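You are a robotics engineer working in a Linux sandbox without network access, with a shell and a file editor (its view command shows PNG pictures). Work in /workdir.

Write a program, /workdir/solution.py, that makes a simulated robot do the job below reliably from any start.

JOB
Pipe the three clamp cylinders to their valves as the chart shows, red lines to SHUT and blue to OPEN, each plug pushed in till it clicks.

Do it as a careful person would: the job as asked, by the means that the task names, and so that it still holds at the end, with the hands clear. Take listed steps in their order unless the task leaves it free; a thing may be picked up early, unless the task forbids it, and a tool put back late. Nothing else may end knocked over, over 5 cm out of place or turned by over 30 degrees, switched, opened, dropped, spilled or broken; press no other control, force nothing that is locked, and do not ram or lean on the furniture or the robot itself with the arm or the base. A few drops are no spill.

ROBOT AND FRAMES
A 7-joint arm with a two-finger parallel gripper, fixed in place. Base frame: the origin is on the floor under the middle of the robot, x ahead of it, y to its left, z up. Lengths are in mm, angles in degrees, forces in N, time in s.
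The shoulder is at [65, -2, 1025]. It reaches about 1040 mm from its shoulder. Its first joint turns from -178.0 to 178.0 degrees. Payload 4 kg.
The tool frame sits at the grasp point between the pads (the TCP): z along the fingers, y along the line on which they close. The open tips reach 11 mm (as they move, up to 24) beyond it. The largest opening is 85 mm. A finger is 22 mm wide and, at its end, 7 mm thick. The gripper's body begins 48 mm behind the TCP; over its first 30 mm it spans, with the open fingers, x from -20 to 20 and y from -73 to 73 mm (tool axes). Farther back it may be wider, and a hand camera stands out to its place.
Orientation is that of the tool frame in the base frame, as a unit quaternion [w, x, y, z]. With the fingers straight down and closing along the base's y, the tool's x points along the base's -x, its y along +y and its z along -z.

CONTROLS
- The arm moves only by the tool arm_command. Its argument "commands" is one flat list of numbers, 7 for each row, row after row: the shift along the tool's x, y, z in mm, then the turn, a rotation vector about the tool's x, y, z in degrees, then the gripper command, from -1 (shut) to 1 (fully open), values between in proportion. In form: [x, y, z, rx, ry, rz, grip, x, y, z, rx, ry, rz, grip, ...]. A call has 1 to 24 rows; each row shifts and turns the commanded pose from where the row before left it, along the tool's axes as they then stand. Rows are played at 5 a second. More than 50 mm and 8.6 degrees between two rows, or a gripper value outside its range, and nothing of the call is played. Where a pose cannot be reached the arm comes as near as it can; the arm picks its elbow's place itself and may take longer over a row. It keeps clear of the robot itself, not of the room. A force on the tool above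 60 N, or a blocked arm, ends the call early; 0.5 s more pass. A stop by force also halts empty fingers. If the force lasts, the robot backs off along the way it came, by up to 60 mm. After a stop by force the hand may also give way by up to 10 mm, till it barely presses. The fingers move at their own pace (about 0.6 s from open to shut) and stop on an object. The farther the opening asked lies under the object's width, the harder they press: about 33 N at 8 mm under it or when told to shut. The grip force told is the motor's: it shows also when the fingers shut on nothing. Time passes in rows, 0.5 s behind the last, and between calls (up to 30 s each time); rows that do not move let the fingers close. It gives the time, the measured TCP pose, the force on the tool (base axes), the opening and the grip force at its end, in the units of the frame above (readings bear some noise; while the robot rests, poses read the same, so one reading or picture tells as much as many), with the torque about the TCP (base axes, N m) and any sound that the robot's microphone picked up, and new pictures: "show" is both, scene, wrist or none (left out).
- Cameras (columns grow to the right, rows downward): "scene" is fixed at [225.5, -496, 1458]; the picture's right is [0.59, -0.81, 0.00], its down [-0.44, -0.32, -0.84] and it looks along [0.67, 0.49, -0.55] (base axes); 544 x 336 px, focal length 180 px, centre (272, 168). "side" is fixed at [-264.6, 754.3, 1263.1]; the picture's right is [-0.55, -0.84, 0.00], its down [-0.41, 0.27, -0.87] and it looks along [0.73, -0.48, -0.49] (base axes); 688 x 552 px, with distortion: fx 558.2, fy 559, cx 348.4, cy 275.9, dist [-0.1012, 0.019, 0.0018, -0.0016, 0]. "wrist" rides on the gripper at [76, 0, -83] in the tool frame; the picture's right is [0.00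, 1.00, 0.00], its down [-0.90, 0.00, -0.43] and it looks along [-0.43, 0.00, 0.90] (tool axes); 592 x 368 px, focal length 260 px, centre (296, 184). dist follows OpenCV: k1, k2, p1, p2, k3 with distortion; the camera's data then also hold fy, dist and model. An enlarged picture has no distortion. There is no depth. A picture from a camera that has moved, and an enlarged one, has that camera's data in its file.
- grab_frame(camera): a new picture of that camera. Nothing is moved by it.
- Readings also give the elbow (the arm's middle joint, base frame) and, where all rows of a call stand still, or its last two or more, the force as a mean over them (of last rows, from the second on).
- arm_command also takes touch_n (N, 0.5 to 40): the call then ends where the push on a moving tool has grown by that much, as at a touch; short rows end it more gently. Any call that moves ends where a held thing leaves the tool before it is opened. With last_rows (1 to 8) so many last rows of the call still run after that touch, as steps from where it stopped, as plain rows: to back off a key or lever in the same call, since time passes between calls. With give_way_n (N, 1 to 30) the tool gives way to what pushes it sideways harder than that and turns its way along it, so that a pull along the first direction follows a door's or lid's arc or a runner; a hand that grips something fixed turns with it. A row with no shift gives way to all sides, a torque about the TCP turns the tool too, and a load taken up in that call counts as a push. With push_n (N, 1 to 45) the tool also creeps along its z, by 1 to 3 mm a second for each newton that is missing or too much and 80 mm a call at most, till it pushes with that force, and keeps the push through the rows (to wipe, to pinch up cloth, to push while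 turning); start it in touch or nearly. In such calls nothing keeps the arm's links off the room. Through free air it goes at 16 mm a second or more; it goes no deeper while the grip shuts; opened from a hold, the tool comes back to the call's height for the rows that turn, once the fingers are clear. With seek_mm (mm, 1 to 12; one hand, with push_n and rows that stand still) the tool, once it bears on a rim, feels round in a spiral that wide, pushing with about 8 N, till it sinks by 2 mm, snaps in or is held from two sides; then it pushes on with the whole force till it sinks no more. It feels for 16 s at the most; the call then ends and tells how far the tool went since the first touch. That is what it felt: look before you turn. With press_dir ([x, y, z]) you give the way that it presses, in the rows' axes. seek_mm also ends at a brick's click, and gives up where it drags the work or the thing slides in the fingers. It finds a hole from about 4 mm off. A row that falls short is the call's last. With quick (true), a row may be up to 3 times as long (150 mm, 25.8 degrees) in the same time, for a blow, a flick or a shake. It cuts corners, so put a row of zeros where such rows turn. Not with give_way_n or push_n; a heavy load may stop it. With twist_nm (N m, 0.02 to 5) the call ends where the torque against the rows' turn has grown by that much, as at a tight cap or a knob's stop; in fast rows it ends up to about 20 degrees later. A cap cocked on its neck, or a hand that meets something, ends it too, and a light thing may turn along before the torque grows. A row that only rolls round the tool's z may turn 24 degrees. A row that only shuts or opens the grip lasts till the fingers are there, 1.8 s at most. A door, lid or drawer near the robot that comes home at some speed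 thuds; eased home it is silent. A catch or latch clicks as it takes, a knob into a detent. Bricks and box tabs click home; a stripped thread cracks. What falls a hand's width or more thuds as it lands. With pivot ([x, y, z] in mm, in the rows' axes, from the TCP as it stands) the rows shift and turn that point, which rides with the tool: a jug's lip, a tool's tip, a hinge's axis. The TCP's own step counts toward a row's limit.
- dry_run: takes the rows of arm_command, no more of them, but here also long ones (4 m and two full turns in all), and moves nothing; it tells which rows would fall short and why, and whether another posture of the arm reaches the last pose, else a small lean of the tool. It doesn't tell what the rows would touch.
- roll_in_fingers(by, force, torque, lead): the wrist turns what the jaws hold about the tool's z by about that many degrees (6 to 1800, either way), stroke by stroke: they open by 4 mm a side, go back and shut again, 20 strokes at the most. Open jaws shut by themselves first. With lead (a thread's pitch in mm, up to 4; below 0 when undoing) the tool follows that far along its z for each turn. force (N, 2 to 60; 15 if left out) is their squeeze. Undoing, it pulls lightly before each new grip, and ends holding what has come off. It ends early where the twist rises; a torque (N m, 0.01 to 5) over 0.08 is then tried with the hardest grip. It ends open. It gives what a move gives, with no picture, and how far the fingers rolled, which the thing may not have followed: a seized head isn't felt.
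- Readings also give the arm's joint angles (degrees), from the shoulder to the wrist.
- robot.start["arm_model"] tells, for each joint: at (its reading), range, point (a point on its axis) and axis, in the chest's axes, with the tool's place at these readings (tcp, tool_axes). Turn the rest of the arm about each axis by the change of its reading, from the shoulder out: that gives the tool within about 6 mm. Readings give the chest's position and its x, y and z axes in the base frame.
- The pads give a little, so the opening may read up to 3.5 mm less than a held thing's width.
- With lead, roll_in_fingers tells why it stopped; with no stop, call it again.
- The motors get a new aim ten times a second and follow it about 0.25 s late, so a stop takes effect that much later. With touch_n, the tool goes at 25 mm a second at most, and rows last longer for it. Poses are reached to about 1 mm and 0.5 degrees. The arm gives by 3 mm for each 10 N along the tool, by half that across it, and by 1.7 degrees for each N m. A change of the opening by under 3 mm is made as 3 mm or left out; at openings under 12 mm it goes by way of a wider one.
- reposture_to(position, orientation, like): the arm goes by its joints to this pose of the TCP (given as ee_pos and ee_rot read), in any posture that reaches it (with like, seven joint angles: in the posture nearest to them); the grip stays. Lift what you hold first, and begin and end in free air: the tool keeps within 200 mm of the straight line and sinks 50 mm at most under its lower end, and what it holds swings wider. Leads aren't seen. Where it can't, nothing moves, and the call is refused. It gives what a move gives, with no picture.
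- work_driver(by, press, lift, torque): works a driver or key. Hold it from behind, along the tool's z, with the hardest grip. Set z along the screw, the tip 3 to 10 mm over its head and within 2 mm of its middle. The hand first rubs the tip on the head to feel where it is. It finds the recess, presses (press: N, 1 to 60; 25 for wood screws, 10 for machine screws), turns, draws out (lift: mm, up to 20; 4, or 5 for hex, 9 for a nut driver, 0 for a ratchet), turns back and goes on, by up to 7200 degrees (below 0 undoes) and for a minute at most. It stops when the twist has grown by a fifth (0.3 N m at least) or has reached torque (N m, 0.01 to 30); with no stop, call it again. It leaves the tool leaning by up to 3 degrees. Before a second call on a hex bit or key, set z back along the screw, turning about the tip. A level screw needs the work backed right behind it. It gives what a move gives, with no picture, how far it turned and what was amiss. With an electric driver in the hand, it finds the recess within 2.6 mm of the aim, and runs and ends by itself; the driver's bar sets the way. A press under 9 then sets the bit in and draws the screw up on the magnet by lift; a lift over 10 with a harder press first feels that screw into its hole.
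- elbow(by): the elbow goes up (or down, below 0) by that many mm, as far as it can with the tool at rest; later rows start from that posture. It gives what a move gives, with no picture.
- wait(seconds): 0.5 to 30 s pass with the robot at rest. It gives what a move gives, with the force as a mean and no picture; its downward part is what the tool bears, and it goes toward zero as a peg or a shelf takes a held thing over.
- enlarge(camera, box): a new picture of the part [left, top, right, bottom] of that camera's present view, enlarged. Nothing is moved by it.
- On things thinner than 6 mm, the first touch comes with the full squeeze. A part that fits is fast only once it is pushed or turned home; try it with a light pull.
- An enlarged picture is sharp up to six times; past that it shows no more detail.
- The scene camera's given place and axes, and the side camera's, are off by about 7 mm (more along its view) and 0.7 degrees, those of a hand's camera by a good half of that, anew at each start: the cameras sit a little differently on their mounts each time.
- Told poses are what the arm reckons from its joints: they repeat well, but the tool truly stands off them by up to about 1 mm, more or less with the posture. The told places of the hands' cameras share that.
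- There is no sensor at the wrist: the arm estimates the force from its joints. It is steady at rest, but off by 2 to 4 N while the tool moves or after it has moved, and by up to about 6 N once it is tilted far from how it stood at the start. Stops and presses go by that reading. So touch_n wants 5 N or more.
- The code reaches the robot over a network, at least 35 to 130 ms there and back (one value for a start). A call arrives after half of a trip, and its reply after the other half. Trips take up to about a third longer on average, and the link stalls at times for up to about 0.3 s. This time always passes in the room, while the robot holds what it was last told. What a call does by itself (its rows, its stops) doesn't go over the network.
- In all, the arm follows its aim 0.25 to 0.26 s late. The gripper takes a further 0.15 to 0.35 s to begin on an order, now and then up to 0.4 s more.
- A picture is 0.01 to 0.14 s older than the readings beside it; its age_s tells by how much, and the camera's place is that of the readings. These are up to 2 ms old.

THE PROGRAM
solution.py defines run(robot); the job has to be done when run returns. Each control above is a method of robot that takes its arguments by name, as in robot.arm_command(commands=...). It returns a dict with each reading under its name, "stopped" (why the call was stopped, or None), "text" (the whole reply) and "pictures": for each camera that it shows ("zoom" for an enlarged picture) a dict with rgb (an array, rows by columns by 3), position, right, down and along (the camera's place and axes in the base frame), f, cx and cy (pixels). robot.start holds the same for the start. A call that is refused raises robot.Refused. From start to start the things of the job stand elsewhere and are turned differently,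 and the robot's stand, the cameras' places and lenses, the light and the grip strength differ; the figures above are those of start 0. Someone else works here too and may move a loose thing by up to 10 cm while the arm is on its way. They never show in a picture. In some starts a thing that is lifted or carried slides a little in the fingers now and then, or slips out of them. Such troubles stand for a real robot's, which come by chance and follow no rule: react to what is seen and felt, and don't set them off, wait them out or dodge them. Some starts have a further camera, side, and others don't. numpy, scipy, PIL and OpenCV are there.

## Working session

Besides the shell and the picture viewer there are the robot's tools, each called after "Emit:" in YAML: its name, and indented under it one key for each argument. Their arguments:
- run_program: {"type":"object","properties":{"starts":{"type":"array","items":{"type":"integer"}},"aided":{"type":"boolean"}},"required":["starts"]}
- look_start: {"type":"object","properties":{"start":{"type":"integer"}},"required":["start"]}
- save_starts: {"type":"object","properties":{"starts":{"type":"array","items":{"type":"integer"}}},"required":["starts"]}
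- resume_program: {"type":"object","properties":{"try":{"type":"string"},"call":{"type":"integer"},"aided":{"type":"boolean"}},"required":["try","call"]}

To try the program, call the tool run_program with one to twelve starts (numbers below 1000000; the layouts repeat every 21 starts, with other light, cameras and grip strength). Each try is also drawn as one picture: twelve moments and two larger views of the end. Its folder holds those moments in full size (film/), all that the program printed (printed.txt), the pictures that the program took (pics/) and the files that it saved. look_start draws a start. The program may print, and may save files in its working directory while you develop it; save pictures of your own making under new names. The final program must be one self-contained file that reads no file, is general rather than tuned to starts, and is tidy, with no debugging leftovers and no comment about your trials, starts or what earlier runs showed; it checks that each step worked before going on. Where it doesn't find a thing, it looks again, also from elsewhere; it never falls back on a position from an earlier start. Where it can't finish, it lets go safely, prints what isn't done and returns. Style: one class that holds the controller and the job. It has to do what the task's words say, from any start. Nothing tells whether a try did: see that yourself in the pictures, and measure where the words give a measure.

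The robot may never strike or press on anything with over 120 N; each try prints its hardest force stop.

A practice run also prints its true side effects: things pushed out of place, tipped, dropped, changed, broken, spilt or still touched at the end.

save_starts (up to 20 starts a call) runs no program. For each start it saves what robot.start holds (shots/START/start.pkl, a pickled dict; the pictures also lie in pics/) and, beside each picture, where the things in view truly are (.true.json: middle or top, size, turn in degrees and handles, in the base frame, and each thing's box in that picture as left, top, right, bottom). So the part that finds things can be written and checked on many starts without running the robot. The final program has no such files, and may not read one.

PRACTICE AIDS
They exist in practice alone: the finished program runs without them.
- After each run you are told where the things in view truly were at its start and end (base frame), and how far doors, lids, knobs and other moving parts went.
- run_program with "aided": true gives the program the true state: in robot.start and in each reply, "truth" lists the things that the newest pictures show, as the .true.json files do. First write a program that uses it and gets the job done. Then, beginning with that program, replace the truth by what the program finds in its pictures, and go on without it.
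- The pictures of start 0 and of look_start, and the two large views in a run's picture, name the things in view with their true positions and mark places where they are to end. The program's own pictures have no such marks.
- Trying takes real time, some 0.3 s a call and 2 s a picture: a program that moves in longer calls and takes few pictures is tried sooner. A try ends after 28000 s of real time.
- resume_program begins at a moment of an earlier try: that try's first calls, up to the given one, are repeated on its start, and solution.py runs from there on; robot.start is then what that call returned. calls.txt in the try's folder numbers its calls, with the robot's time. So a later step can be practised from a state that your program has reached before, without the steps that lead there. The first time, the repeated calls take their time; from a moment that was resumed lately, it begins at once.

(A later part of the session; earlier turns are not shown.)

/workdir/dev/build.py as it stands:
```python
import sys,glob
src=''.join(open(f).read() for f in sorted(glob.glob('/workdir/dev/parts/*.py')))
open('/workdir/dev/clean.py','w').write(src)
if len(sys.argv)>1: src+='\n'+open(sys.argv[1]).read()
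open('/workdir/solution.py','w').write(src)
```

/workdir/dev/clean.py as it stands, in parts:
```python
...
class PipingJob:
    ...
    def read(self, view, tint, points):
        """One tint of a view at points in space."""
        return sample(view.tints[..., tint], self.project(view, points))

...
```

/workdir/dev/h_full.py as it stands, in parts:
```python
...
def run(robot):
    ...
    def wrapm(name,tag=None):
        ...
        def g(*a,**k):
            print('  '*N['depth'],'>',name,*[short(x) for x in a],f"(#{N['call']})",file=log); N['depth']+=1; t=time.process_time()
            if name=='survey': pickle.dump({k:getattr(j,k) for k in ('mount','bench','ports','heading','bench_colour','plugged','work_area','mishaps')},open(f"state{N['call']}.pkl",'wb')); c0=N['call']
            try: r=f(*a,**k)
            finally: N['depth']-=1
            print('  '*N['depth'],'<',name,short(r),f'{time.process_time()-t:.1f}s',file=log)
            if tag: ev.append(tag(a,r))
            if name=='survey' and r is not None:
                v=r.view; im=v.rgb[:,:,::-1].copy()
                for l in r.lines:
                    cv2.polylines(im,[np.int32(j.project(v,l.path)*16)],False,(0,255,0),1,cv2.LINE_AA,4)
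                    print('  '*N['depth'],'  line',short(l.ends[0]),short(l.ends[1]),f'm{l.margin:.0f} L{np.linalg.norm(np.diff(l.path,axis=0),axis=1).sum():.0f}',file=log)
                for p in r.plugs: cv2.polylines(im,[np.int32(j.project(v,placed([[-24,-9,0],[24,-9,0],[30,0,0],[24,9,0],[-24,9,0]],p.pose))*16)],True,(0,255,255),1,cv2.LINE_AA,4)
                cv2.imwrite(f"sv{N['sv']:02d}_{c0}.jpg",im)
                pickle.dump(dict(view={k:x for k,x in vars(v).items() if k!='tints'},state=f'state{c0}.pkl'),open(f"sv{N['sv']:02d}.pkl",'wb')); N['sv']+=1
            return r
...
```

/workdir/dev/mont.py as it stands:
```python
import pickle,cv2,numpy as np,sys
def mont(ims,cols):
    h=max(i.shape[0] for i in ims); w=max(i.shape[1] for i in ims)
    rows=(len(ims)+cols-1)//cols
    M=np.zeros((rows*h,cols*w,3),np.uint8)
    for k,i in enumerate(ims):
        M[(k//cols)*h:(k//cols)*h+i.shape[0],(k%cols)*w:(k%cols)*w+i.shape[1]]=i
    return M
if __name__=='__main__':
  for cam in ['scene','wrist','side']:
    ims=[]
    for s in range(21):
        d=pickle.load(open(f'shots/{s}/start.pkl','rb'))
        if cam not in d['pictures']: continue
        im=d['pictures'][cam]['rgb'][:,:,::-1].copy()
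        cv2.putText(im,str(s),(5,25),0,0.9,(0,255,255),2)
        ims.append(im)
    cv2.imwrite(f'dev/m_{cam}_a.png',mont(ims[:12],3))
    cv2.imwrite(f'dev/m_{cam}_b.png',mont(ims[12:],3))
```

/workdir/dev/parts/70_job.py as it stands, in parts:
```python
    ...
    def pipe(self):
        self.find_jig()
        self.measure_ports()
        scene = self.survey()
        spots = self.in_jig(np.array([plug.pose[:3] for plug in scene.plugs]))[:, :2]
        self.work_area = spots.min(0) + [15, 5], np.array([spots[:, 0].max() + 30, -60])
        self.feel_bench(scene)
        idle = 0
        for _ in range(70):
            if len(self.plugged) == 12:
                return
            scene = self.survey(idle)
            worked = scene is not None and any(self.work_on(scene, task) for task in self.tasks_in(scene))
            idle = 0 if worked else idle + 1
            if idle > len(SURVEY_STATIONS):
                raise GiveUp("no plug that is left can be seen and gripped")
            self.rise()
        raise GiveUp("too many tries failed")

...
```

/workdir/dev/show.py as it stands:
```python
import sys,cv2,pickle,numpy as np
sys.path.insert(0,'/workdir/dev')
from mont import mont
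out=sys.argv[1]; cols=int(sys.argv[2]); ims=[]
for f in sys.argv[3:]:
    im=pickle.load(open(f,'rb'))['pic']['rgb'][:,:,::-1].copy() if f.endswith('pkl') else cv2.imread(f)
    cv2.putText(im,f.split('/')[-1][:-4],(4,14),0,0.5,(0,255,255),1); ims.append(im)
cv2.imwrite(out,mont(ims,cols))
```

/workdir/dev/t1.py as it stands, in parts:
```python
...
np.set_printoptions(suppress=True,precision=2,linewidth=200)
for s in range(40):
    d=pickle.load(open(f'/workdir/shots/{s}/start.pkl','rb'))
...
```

View /workdir/dev/v.png

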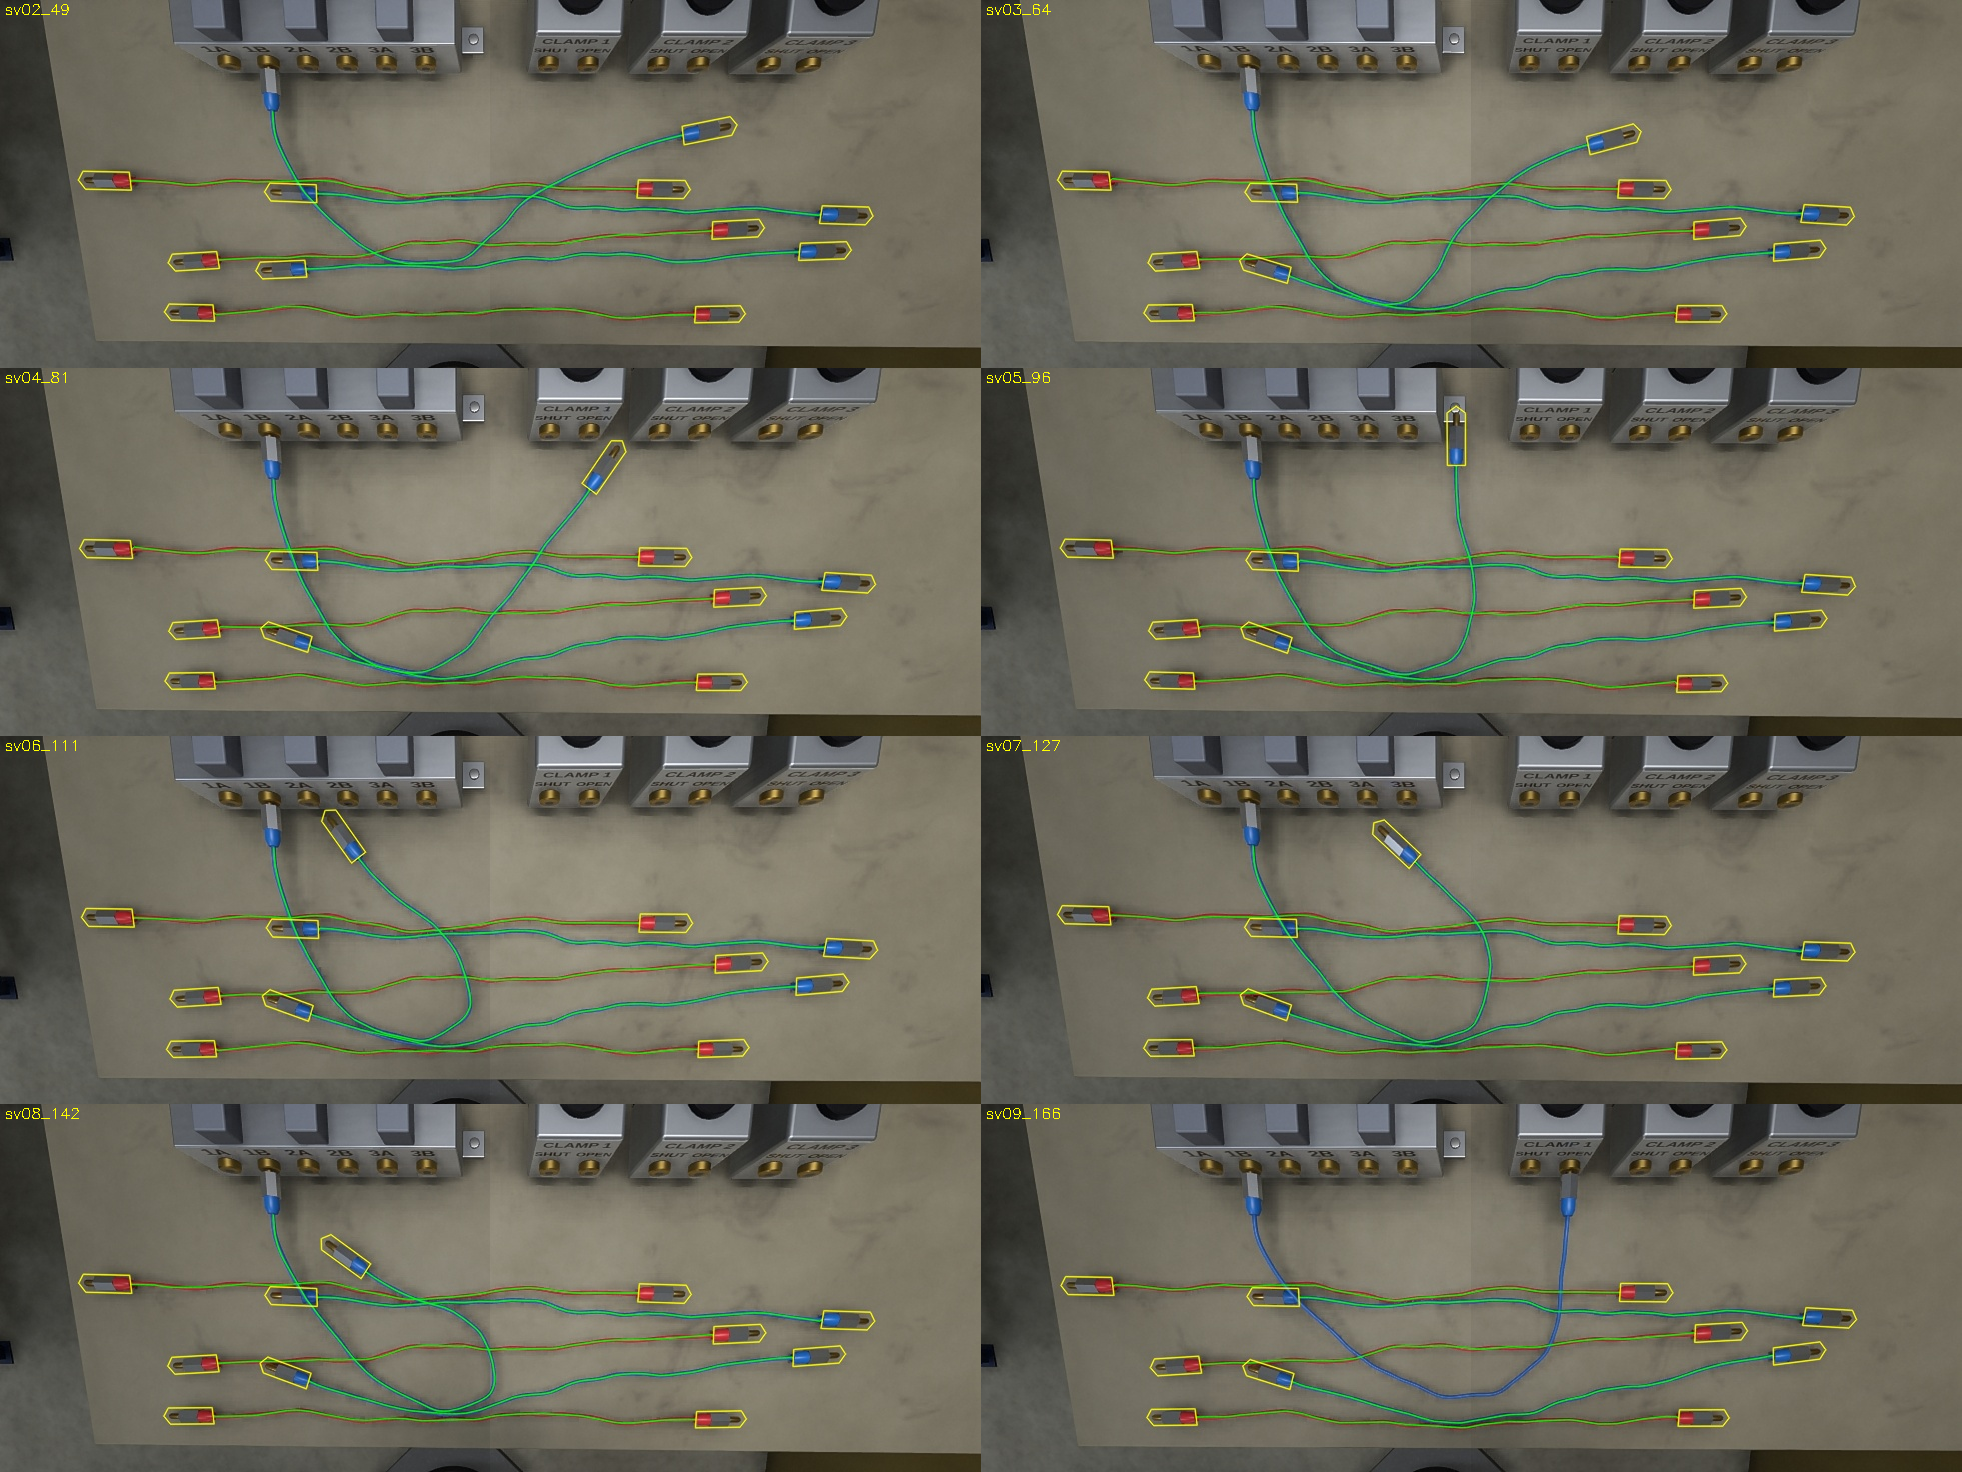

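```bash
cd /workdir/runs/014_start0 && python3 ../../dev/show.py ../../dev/v.png 2 sv10_190.jpg sv12_229.jpg sv13_243.jpg sv14_258.jpg sv15_274.jpg sv16_288.jpg sv19_334.jpg sv20_361.jpg; cat calls.txt | tail -3; grep -c . log.txt; grep -B1 -A8 "> push_home" log.txt | grep "#" | cut -c1-120 | awk 'NR>12 && NR<50'
```

```text
532 837.2 s arm_command
533 837.3 s enlarge
534 837.4 s enlarge
1040
       #161 arm_ 4  [327.8 -17.3  59.7] F [-0.  10.3 -7.3] w 16.0 t 265.6 [ 45  50  29  86 -43  40  48]  
       #162 arm_ 3  [327.8 -17.2  59.8] F [-0.4  2.9 -4.7] w 16.0 t 266.8 [ 45  50  29  86 -42  41  47]  
     #163 arm_ 1  [327.6 -18.   60.4] F [-1.6  1.  -2.6] w 22.9 t 268.3 [ 46  50  29  86 -42  41  47]  
     #164 arm_ 4  [327.3 -31.  108.5] F [-0.5  0.9  0.7] w 22.9 t 269.7 [ 47  44  31  87 -39  45  45]  
     > push_home 0 [22.8  0.3 26.7] (#180)
       #181 arm_ 2  [  0.2 -33.4  59.7] F [ 0.5  0.9 -0.2] w 16.0 t 296.5 [ 73  47  15  87 -11  33 -10]  
       #182 arm_ 2  [ -0.  -33.4  60.1] F [0.5 1.2 0.2] w 16.0 t 297.5 [ 73  47  15  87 -11  33 -10]  
       #183 arm_ 12 {'touch_n': 11} [ -0.1 -19.2  60.2] F [ 1.6  2.  -0.2] w 16.0 t 300.4 [ 72  49  15  82 -11  36 -10] 
       #184 arm_ 10 {'touch_n': 19} [ -0.4 -16.5  59.9] F [ 1.6 -2.3  0.7] w 16.0 t 302.6 [ 72  49  15  82 -11  37 -10] 
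       #185 arm_ 4  [ -0.3 -16.9  59.6] F [ 0.3  9.3 -5.5] w 16.0 t 304.1 [ 72  49  15  83 -11  35 -11]  
       #186 arm_ 3  [ -0.4 -16.8  59.8] F [ 0.5  3.2 -3. ] w 16.0 t 305.3 [ 72  49  15  82 -11  36 -11]  
     #187 arm_ 1  [ -0.5 -18.   59.9] F [0.6 0.8 0.3] w 22.9 t 306.8 [ 72  49  15  83 -11  36 -11]  
     > push_home 6 [22.4  0.4 26.6] (#220)
       #221 arm_ 2  [291.5 -32.3  59.4] F [-0.3  0.8  0.9] w 16.4 t 358.6 [27 46 -8 89  4 31  9]  
       #222 arm_ 12 {'touch_n': 11} [291.6 -19.1  59.7] F [-1.7 -0.4 -0.3] w 16.0 t 361.4 [28 47 -8 86  4 33  9] stopped
       #223 arm_ 10 {'touch_n': 19} [291.7 -16.4  59.8] F [-1.5 -0.9  0.2] w 16.0 t 363.6 [28 47 -8 85  4 34  9] stopped
       #224 arm_ 4  [291.7 -16.8  59.4] F [-1.1  9.8 -3.2] w 16.0 t 365.1 [28 47 -8 87  4 32  9]  
       #225 arm_ 3  [291.7 -16.7  59.6] F [-0.8  3.7  0. ] w 16.0 t 366.3 [28 47 -8 86  4 32  9]  
     #226 arm_ 1  [291.7 -17.8  59.5] F [-1.3  1.2  0.5] w 22.9 t 367.8 [28 47 -8 86  4 32  9]  
     #227 arm_ 4  [292.  -30.3 108.4] F [ 0.4  1.3 -1.6] w 22.9 t 369.2 [27 41 -8 87  4 37  9]  
     > push_home 3 [22.9  0.  26.7] (#352)
       #353 arm_ 2  [108.2 -33.3  59.8] F [-1.2  1.1 -1. ] w 16.0 t 575.2 [ 64  45  18  92 -21  31   9]  
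       #354 arm_ 12 {'touch_n': 11} [107.8 -19.6  59.3] F [-3.   0.1  0.3] w 16.0 t 577.9 [ 63  46  18  89 -20  33   9] 
       #355 arm_ 10 {'touch_n': 19} [107.8 -18.2  59.3] F [-1.7  0.8  0. ] w 14.5 t 579.9 [ 63  47  18  88 -20  34   8] 
       #356 arm_ 4  [108.1 -18.7  59.1] F [-1.8  9.3 -4.4] w 14.1 t 581.3 [ 63  46  17  89 -20  32   9]  
       #357 arm_ 3  [108.1 -18.7  59.3] F [-1.9  4.5 -2.4] w 14.1 t 582.5 [ 63  46  17  89 -20  33   9]  
     #358 arm_ 1  [107.9 -19.6  59.6] F [-1.6  1.9 -0.1] w 22.9 t 583.5 [ 63  46  17  89 -20  32   9]  
     #359 arm_ 4  [108.2 -32.1 108.5] F [1.1 0.2 1.4] w 22.9 t 584.9 [ 64  41  19  90 -18  37   8]  
     > push_home 9 [23.   0.6 26.8] (#377)
       #378 arm_ 2  [426.7 -33.1  59.8] F [-0.5  2.1 -1.5] w 16.0 t 612.0 [ 21  50   4  80 -16  38  37]  
       #379 arm_ 2  [427.8 -33.4  59.8] F [-0.4  1.2 -1.9] w 16.0 t 613.0 [ 21  50   4  79 -15  39  38]  
       #380 arm_ 12 {'touch_n': 11} [428.1 -19.1  59.6] F [-1.6  0.5 -2.2] w 16.0 t 615.9 [ 22  51   4  76 -15  41  36] 
       #381 arm_ 10 {'touch_n': 19} [427.8 -16.6  59.7] F [-1.3 -0.7 -2.3] w 16.0 t 618.1 [ 22  52   4  75 -15  42  36] 
       #382 arm_ 4  [427.8 -16.9  59.3] F [ 0.8  9.5 -6.9] w 16.0 t 619.5 [ 21  51   4  76 -15  40  37]  
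       #383 arm_ 3  [427.7 -16.9  59.5] F [ 0.1  2.5 -4.3] w 16.0 t 620.7 [ 21  51   4  76 -15  41  36]  
     #384 arm_ 1  [427.5 -17.5  60.1] F [-0.4  0.9 -1.8] w 22.9 t 622.2 [ 21  51   4  76 -15  41  36]  
     > push_home 2 [22.7  0.4 26.7] (#403)
```

View /workdir/dev/v.png

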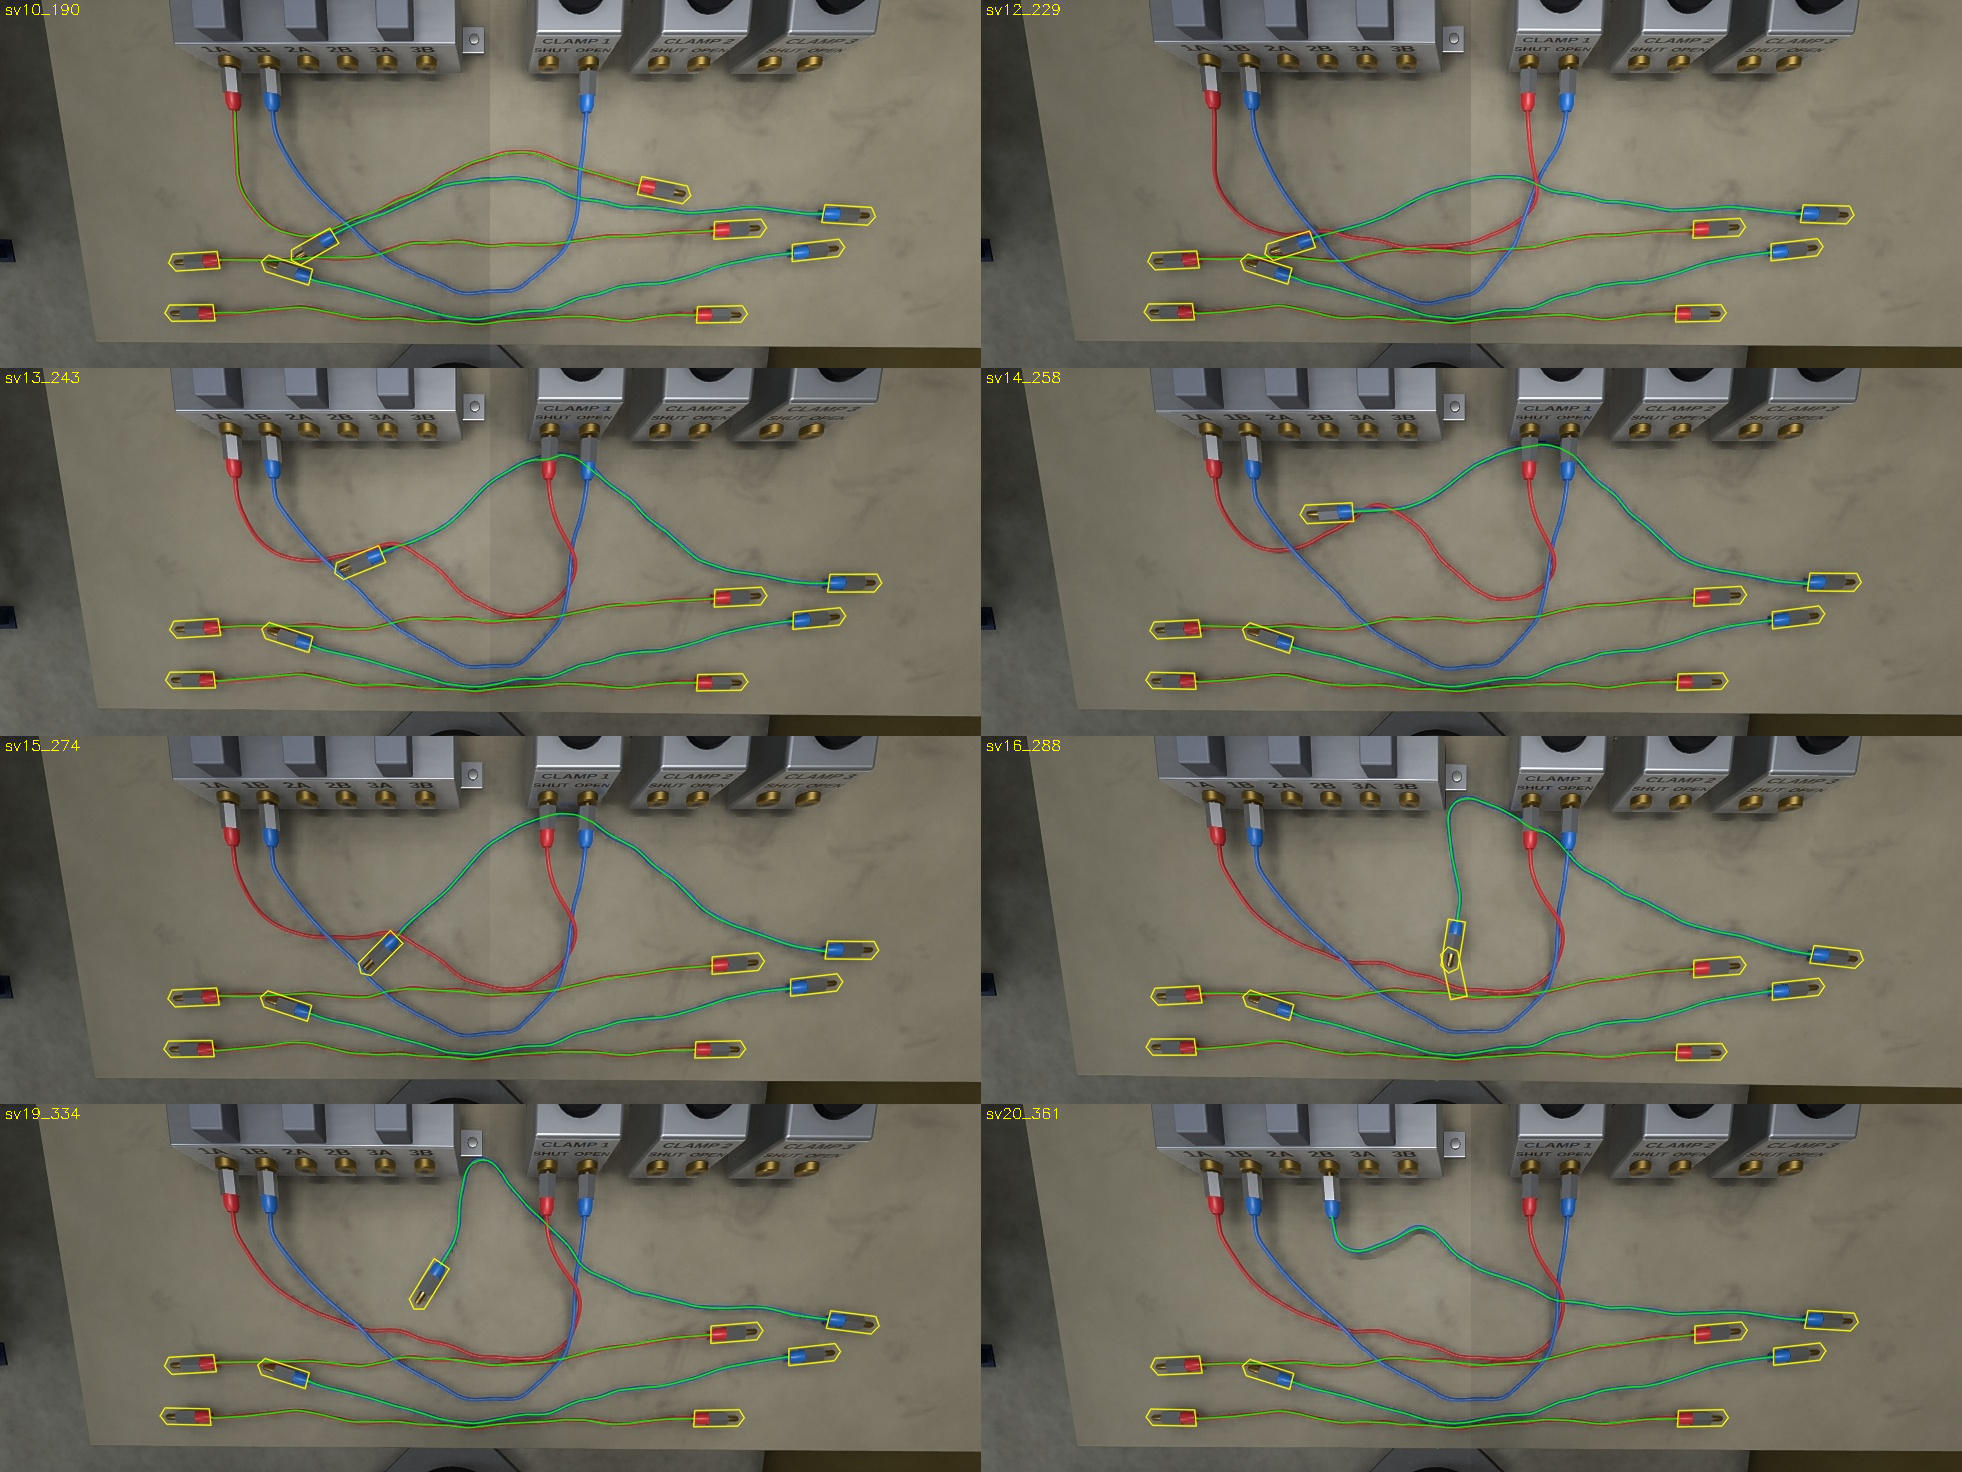

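```bash
cd /workdir/dev && cat lib.py t11.py t13.py | head -120; ls /workdir/runs/014_start0/pics | head -8; ls /workdir/runs/014_start0/pics | wc -l
```

```text
import sys,pickle,time,json,glob,os; sys.path.insert(0,'/workdir/dev')
from mont import mont
os.system('python3 /workdir/dev/build.py >/dev/null') if False else None
exec(''.join(open(f).read() for f in sorted(glob.glob('/workdir/dev/parts/*.py'))))
np.set_printoptions(suppress=True,precision=1,linewidth=200)
def pic(path):
    d=json.load(open(path[:-4]+'.json')); d={k:(np.array(v) if isinstance(v,list) else v) for k,v in d.items()}
    d['rgb']=cv2.imread(path)[:,:,::-1].copy(); return d
def job(s):
    return PipingJob(Record(start=pickle.load(open(f'/workdir/shots/{s}/start.pkl','rb'))))
def tshow(t): return (t[...,[1,2,0]]*255).astype(np.uint8)
exec(open('dev/lib.py').read())
def load(s):
    f=glob.glob(f'runs/01[23]_start{s}/d.pkl')
    if f:
        d=pickle.load(open(f[-1],'rb')); j=PipingJob(Record(start=d['start'])); vars(j).update(d['state']); V=[Record(**v) for v in d['V']]
    elif s<12:
        j=job(s); L=lambda n:pickle.load(open(f'runs/010_start{s}/{n}.pkl','rb'))['pic']
        v=j.view_of(L('s0')); j.balance_colours(v); r=j.collar_row(v); j.ports=r; j.heading=heading_of(r[-1]-r[0])+90; j.bench=r[0,2]-40; V=[j.view_of(L('s1')),j.view_of(L('s2'))]
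    else: return None,None
    return j,j.joined(*V)
def draw(j,v,plugs,paths=()):
    im=v.rgb[:,:,::-1].copy()
    for p in paths: cv2.polylines(im,[np.int32(j.project(v,p)*16)],False,(0,255,0),1,cv2.LINE_AA,4)
    for k,p in enumerate(plugs):
        q=j.project(v,placed([[-24,-9,0],[24,-9,0],[30,0,0],[24,9,0],[-24,9,0]],p.pose)); cv2.polylines(im,[np.int32(q*16)],True,(0,255,255),1,cv2.LINE_AA,4)
    return im
if __name__=='__main__':
  for s in range(21):
    j,v=load(s)
    if j is None: continue
    t=time.time(); out=''
    for c in (0,1):
        P=j.plugs_in(v,c); out+=f' | {len(P)} {P[-1].score:.2f}'
        C=np.zeros((len(P),len(P))); Ln=C.copy()
        for i,p in enumerate(P):
            o=[k for k in range(len(P)) if k!=i]
            for k,(cost,path) in zip(o,j.trace(v,p,[P[k] for k in o])): C[i,k]=cost; Ln[i,k]=np.linalg.norm(np.diff(path,axis=0),axis=1).sum()
        for i in range(len(P)):
            o=np.argsort(C[i]+1000*(np.arange(len(P))==i))
            if i<o[0]: out+=f' [{C[i,o[0]]:.0f}/{C[o[0],i]:.0f} L{Ln[i,o[0]]:.0f} nx {C[i,o[1]]:.0f}]'
    print(s,round(time.time()-t,1),out)
__name__='x'; exec(open('dev/t11.py').read())
for s in [12,14,15,16,18,20,0,1,4,8,11]:
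    j,v=load(s); j.fly=lambda *a,**k:True; j.enlarged=lambda *a:None; j.joined=lambda *a:v
    t=time.time(); sc=j.survey()
    spots = j.in_jig(np.array([plug.pose[:3] for plug in sc.plugs]))[:, :2]; j.work_area = spots.min(0) + [15, 5], np.array([spots[:, 0].max() + 30, -60])
    out=[]
    for k in j.tasks_in(sc):
        for p,m,pa in ((k.plug,k.mate,k.path),(k.mate,k.plug,k.path[::-1])):
            g=j.grips_for(p,sc.view,sc.hoses,j.bodies(sc.plugs,p))
            out.append('F' if 'firm' in g else ('l' if j.free_place(sc,p,m,pa) is not None else 'l?') if g else 't' if j.best_tug(sc,p,m,pa) else '?')
        out.append(f'm{k.margin:.0f} |')
    print(s,len(sc.plugs),round(min(p.score for p in sc.plugs),2),*out,round(time.time()-t,1))
000_scene.json
000_scene.png
000_side.json
000_side.png
000_wrist.json
000_wrist.png
004_wrist.json
004_wrist.png
258
```

```bash
cd /workdir && python3 - <<'E'
import re
s=open('dev/h_full.py').read()
s=s.replace("state=f'state{c0}.pkl'),open","state=f'state{c0}.pkl',lines=r.lines,plugs=r.plugs),open")
s=s.replace("            if tag: ev.append(tag(a,r))","""            if tag: ev.append(tag(a,r))
            if name in ('pull_hose','lay_down','take','carry','move_line'): pickle.dump((N['sv']-1,name,[x for x in a if not hasattr(x,'lines')],r),acts); acts.flush()""")
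s=s.replace("ev=[]\n","ev=[]; acts=open('acts.pkl','wb')\n",1)
open('dev/h_full.py','w').write(s)
s=open('dev/parts/70_job.py').read().replace('range(70)','range(40)')
open('dev/parts/70_job.py','w').write(s)
E
python3 dev/build.py dev/h_full.py
```

```text
(no output)
```

Emit:
run_program:
  starts: [1,9,15,5]
  aided: true

```text
start 1: the program ran to its end; ended at 706 s after 452 calls; force stops 0; side effects: none; picture: runs/015_start1/film.png
truly, at the start (base frame, mm): red air line middle [425.0, 200.0, 743.0]; red air plug middle [230.0, 408.0, 747.0], turned 43.0 degrees; red air plug middle [621.0, -7.0, 747.0], turned 43.0 degrees; red air line middle [412.0, 281.0, 743.0]; red air plug middle [197.0, 469.0, 747.0], turned 49.0 degrees; red air plug middle [627.0, 94.0, 747.0], turned 49.0 degrees; red air line middle [544.0, 315.0, 744.0]; red air plug middle [347.0, 514.0, 747.0], turned 52.0 degrees; red air plug middle [762.0, 141.0, 747.0], turned 58.0 degrees; blue air line middle [479.0, 162.0, 743.0]; blue air plug middle [283.0, 369.0, 747.0], turned 43.0 degrees; blue air plug middle [675.0, -45.0, 747.0], turned 43.0 degrees; blue air line middle [590.0, 189.0, 743.0]; blue air plug middle [390.0, 392.0, 747.0], turned 45.0 degrees; blue air plug middle [790.0, -14.0, 747.0], turned 45.0 degrees; blue air line middle [625.0, 232.0, 745.0]
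truly, at the end (base frame, mm): red air line middle [572.0, 173.0, 760.0]; red air plug middle [536.0, 382.0, 780.0], turned -45.0 degrees; red air plug middle [782.0, 136.0, 780.0], turned 136.0 degrees; red air line middle [505.0, 232.0, 758.0]; red air plug middle [485.0, 433.0, 780.0], turned -48.0 degrees; red air plug middle [711.0, 206.0, 780.0], turned 135.0 degrees; red air line middle [464.0, 283.0, 756.0]; red air plug middle [434.0, 483.0, 780.0], turned -44.0 degrees; red air plug middle [640.0, 277.0, 780.0], turned 136.0 degrees; blue air line middle [596.0, 152.0, 758.0]; blue air plug middle [561.0, 356.0, 780.0], turned -44.0 degrees; blue air plug middle [808.0, 111.0, 780.0], turned 134.0 degrees; blue air line middle [494.0, 249.0, 754.0]; blue air plug middle [460.0, 458.0, 780.0], turned -44.0 degrees; blue air plug middle [666.0, 252.0, 780.0], turned 136.0 degrees; blue air line middle [524.0, 223.0, 757.0]
f l l l l f P1 f P7 f P0 tug tug f P6 f! l f P3 f P9 f P2 f P8 l f P5 f P11 f P4 f P10

start 9: the program ran to its end; ended at 831 s after 531 calls; force stops 0; side effects: none; picture: runs/015_start9/film.png
truly, at the start (base frame, mm): red air line middle [201.0, -335.0, 743.0]; red air plug middle [404.0, -134.0, 747.0], turned -45.0 degrees; red air plug middle [-1.0, -536.0, 747.0], turned -45.0 degrees; red air line middle [277.0, -353.0, 743.0]; red air plug middle [469.0, -142.0, 747.0], turned -42.0 degrees; red air plug middle [85.0, -564.0, 747.0], turned -42.0 degrees; red air line middle [397.0, -381.0, 744.0]; red air plug middle [559.0, -153.0, 747.0], turned -36.0 degrees; red air plug middle [234.0, -595.0, 747.0], turned -59.0 degrees; blue air line middle [188.0, -416.0, 743.0]; blue air plug middle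 [364.0, -192.0, 747.0], turned -38.0 degrees; blue air plug middle [-4.0, -625.0, 747.0], turned -45.0 degrees; blue air line middle [245.0, -461.0, 743.0]; blue air plug middle [444.0, -258.0, 747.0], turned -44.0 degrees; blue air plug middle [46.0, -665.0, 747.0], turned -44.0 degrees; blue air line middle [270.0, -521.0, 743.0]
truly, at the end (base frame, mm): red air line middle [208.0, -466.0, 758.0]; red air plug middle [417.0, -429.0, 779.0], turned -133.0 degrees; red air plug middle [171.0, -676.0, 780.0], turned 48.0 degrees; red air line middle [270.0, -398.0, 757.0]; red air plug middle [468.0, -379.0, 779.0], turned -133.0 degrees; red air plug middle [242.0, -606.0, 780.0], turned 44.0 degrees; red air line middle [321.0, -353.0, 755.0]; red air plug middle [518.0, -328.0, 779.0], turned -133.0 degrees; red air plug middle [313.0, -535.0, 780.0], turned 46.0 degrees; blue air line middle [185.0, -491.0, 757.0]; blue air plug middle [391.0, -455.0, 780.0], turned -133.0 degrees; blue air plug middle [145.0, -701.0, 779.0], turned 48.0 degrees; blue air line middle [254.0, -418.0, 756.0]; blue air plug middle [442.0, -404.0, 780.0], turned -134.0 degrees; blue air plug middle [216.0, -631.0, 780.0], turned 46.0 degrees; blue air line middle [287.0, -390.0, 754.0]
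tug l l f P1 f P7 l f P3 f P9 f P0! f P0 f P6 f P2! f P2! f P2! f P2! f P2 f P8 l f P5 f P11 f P4 f P10

start 15: the program ran to its end; ended at 636 s after 404 calls; force stops 0; side effects: none; picture: runs/015_start15/film.png
truly, at the start (base frame, mm): red air line middle [480.0, -42.0, 743.0]; red air plug middle [473.0, 243.0, 747.0], turned 2.0 degrees; red air plug middle [488.0, -326.0, 747.0], turned 2.0 degrees; red air line middle [565.0, -64.0, 743.0]; red air plug middle [558.0, 221.0, 747.0], turned 1.0 degrees; red air plug middle [572.0, -349.0, 747.0], turned 1.0 degrees; red air line middle [615.0, -36.0, 743.0]; red air plug middle [608.0, 249.0, 747.0], turned 1.0 degrees; red air plug middle [610.0, -320.0, 747.0], turned -2.0 degrees; blue air line middle [519.0, -184.0, 743.0]; blue air plug middle [534.0, 101.0, 747.0], turned -3.0 degrees; blue air plug middle [505.0, -468.0, 747.0], turned -3.0 degrees; blue air line middle [602.0, -213.0, 743.0]; blue air plug middle [590.0, 72.0, 747.0], turned 3.0 degrees; blue air plug middle [616.0, -498.0, 747.0], turned 4.0 degrees; blue air line middle [659.0, -124.0, 743.0]
truly, at the end (base frame, mm): red air line middle [576.0, -181.0, 761.0]; red air plug middle [699.0, -9.0, 780.0], turned -90.0 degrees; red air plug middle [698.0, -357.0, 780.0], turned 89.0 degrees; red air line middle [572.0, -91.0, 757.0]; red air plug middle [700.0, 63.0, 780.0], turned -90.0 degrees; red air plug middle [698.0, -257.0, 780.0], turned 90.0 degrees; red air line middle [572.0, -31.0, 757.0]; red air plug middle [700.0, 135.0, 780.0], turned -89.0 degrees; red air plug middle [698.0, -157.0, 780.0], turned 91.0 degrees; blue air line middle [578.0, -219.0, 758.0]; blue air plug middle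 [700.0, -45.0, 780.0], turned -89.0 degrees; blue air plug middle [698.0, -393.0, 780.0], turned 90.0 degrees; blue air line middle [573.0, -128.0, 755.0]; blue air plug middle [700.0, 27.0, 780.0], turned -88.0 degrees; blue air plug middle [695.0, -293.0, 780.0], turned 91.0 degrees; blue air line middle [580.0, -52.0, 753.0]
tug f P1 f P7! f P7 f P0 l l f P6 l! l f P3 f P9 f P2 f P8 f P5 f P11 f P4 f P10

start 5: the program ran to its end; ended at 814 s after 519 calls; force stops 0; side effects: none; picture: runs/015_start5/film.png
truly, at the start (base frame, mm): red air line middle [436.0, 193.0, 743.0]; red air plug middle [241.0, 401.0, 747.0], turned 43.0 degrees; red air plug middle [631.0, -15.0, 747.0], turned 43.0 degrees; red air line middle [540.0, 176.0, 743.0]; red air plug middle [338.0, 377.0, 747.0], turned 45.0 degrees; red air plug middle [742.0, -25.0, 747.0], turned 45.0 degrees; red air line middle [505.0, 341.0, 744.0]; red air plug middle [307.0, 545.0, 747.0], turned 43.0 degrees; red air plug middle [723.0, 159.0, 747.0], turned 55.0 degrees; blue air line middle [505.0, 156.0, 743.0]; blue air plug middle [302.0, 357.0, 747.0], turned 45.0 degrees; blue air plug middle [709.0, -43.0, 747.0], turned 45.0 degrees; blue air line middle [634.0, 175.0, 743.0]; blue air plug middle [412.0, 353.0, 747.0], turned 51.0 degrees; blue air plug middle [856.0, -4.0, 747.0], turned 50.0 degrees; blue air line middle [588.0, 260.0, 744.0]
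truly, at the end (base frame, mm): red air line middle [572.0, 172.0, 759.0]; red air plug middle [536.0, 382.0, 780.0], turned -43.0 degrees; red air plug middle [782.0, 136.0, 780.0], turned 136.0 degrees; red air line middle [510.0, 228.0, 757.0]; red air plug middle [485.0, 433.0, 780.0], turned -43.0 degrees; red air plug middle [712.0, 207.0, 780.0], turned 135.0 degrees; red air line middle [462.0, 284.0, 759.0]; red air plug middle [434.0, 483.0, 780.0], turned -44.0 degrees; red air plug middle [641.0, 277.0, 780.0], turned 136.0 degrees; blue air line middle [597.0, 151.0, 757.0]; blue air plug middle [562.0, 356.0, 780.0], turned -43.0 degrees; blue air plug middle [807.0, 110.0, 780.0], turned 136.0 degrees; blue air line middle [534.0, 209.0, 757.0]; blue air plug middle [511.0, 407.0, 780.0], turned -43.0 degrees; blue air plug middle [737.0, 181.0, 780.0], turned 137.0 degrees; blue air line middle [464.0, 280.0, 754.0]
tug f P0 tug tug tug tug tug tug tug tug tug l tug l f P6 f P1 l f P7 l f P3 f P9 f P2 f P8 tug l f P5 f P11 f P4 f P10
```

```bash
cd /workdir/runs && sed -i 's/ \[[ 0-9-]*\] \(stopped in row [0-9]*\).*/ \1/; s/ \[[ 0-9-]*\]  *$//' 015_*/log.txt; echo S15; awk '/> plug_in.* 9 \(/,/< plug_in/' 015_start15/log.txt | sed 's/^ *//' | cut -c1-110 | tail -22;  awk '/> plug_in.* 7 \(/,/< plug_in/' 015_start15/log.txt | sed 's/^ *//' | cut -c1-110 | sed -n 14,50p
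```

```text
S15
#249 arm_ 1  [ 594.9 -101.2   27.1] F [ 0.6  1.7 -1.2] w 15.9 t 405.3
< take True 0.1s
> nose_in_hand (#249)
#250 truth [ 597.8 -100.2    6.1] 11.0 90 in tool [-2.5 -0.5 21.1]
< nose_in_hand [22.8  1.5 26.7] 0.0s
> carry 9 B[108. -13.   0.]p3 (#250)
#251 arm_ 24  [427.8 -50.8  60.2] F [-1.2 -1.2  0.4] w 15.9 t 410.9
< carry True 0.0s
> nose_in_hand (#251)
#252 truth [427.8 -47.4  39.1] 90.0 90 in tool [-2.3  0.1 21.2]
< nose_in_hand [21.6  2.1 26.4] 0.0s
> push_home 9 [21.6  2.1 26.4] (#252)
#253 arm_ 2  [425.5 -31.5  60.1] F [0.3 0.7 0.2] w 15.9 t 411.9
#254 arm_ 12 {'touch_n': 11} [426.4 -16.6  60.2] F [ 1.7  1.8 -2.1] w 15.9 t 414.9 stopped in row 12
#255 arm_ 10 {'touch_n': 19} [426.6 -15.1  60.3] F [ 1.6 -0.5 -0.7] w 15.9 t 417.0 stopped in row 7
#256 arm_ 4  [426.5 -15.5  59.9] F [ 4.6  9.2 -7.2] w 15.9 t 418.4
#257 arm_ 3  [426.5 -18.4  60.1] F [ 2.3 -4.2 -1.1] w 15.9 t 419.6
< push_home True 0.0s
#258 arm_ 1  [426.5 -18.5  60.1] F [-0.4  0.1 -1.5] w 22.9 t 421.5
#259 arm_ 4  [425.7 -29.2 108.5] F [-0.6 -0.4 -1.1] w 22.9 t 422.9
#260 truth [426.7 -15.4  39.1] 90.0 90 in tool [-4.6  1.1 70.6]
< plug_in None 0.2s
< take True 0.0s
> nose_in_hand (#73)
#74 truth [631.8 -94.2   6.1] 4.0 90 in tool [73.6 42.5 41.6]
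< nose_in_hand [21.8  0.9 26.5] 0.0s
> carry 7 B[ 36.  -13.1   0. ]p1 (#74)
#75 arm_ 24  [327.1 -51.4  58.8] F [-2.9  0.6 -1.8] w 15.9 t 130.2
#76 arm_ 1  [327.3 -51.5  59. ] F [-3.   0.6 -1.8] w 15.9 t 131.0
< carry True 0.0s
> nose_in_hand (#76)
< nose_in_hand [20.4  2.  26.1] 0.0s
> push_home 7 [20.4  2.  26.1] (#77)
#78 arm_ 3  [325.5 -30.7  60.5] F [-0.9 -2.1 -2.6] w 15.9 t 132.3
#79 arm_ 12 {'touch_n': 11} [326.6 -15.5  60.3] F [ 1.2 -1.  -0.7] w 15.9 t 135.3 stopped in row 12
#80 arm_ 10 {'touch_n': 19} [326.8 -15.3  60.3] F [ 0.7 -2.  -1. ] w 15.9 t 137.3 stopped in row 7
#81 arm_ 4  [326.5 -19.1  60.1] F [ 1.7  2.2 -4.1] w 15.9 t 138.7
#82 arm_ 10 {'touch_n': 25} [326.6 -15.4  60.4] F [ 0.6 -4.9 -1.1] w 15.9 t 141.3 stopped in row 10
#83 arm_ 4  [326.4 -18.1  60. ] F [ 1.3  2.9 -3.3] w 15.9 t 142.7
#84 arm_ 7  [326.  -40.7  61.1] F [-0.9 -0.1  0.3] w 15.9 t 144.7
< push_home False 0.0s
#85 arm_ 3  [326.2 -90.5  91.3] F [ 0.4  0.  -1.2] w 15.9 t 145.8
> lay_down [547.5 -67.5 -77.2] 15.0 1.5 (#85)
#86 arm_ 2  [326.3 -90.3  93.2] F [ 0.2 -0.9 -1.1] w 15.9 t 146.8
#87 arm_ 16  [543.1 -68.3  38.4] F [-1.1  1.1 -0.2] w 15.9 t 150.6
#88 arm_ 5 {'touch_n': 7} [543.2 -68.1  27.8] F [0.4 0.1 0.4] w 15.9 t 152.2
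#89 arm_ 1  [543.2 -68.1  27.6] F [0.1 0.3 1. ] w 22.6 t 153.8
< lay_down None 0.0s
< plug_in None 0.2s
> plug_in scene B[547.2 -67.8 -79.9]s1.61 B[ 36.  -13.1   0. ]p1 7 (#93)
> take scene B[547.2 -67.8 -79.9]s1.61 firm (#93)
#94 arm_ 16  [498.2 -76.9  87.5] F [-0.1  0.2 -1.1] w 22.6 t 165.5
#95 truth [454.8 -99.4   6.1] 2.0 90 in tool [-66.2  14.8  66.4]
> grips_for B[546.3 -67.9 -78.4]s2.00 view .. .. (#95)
< grips_for ['firm', 'light'] 0.0s
> lower [546.3 -67.9 -78.4] 15.0 0.0 (#95)
#96 arm_ 4  [542.5 -69.1  48.9] F [-0.6  0.3 -2.5] w 22.9 t 167.0
#97 arm_ 2  [542.4 -68.7  46.6] F [ 0.3  1.  -2.1] w 22.6 t 168.0
#98 arm_ 2  [542.1 -68.7  45.1] F [ 1.3  1.  -2.1] w 22.6 t 169.0
```

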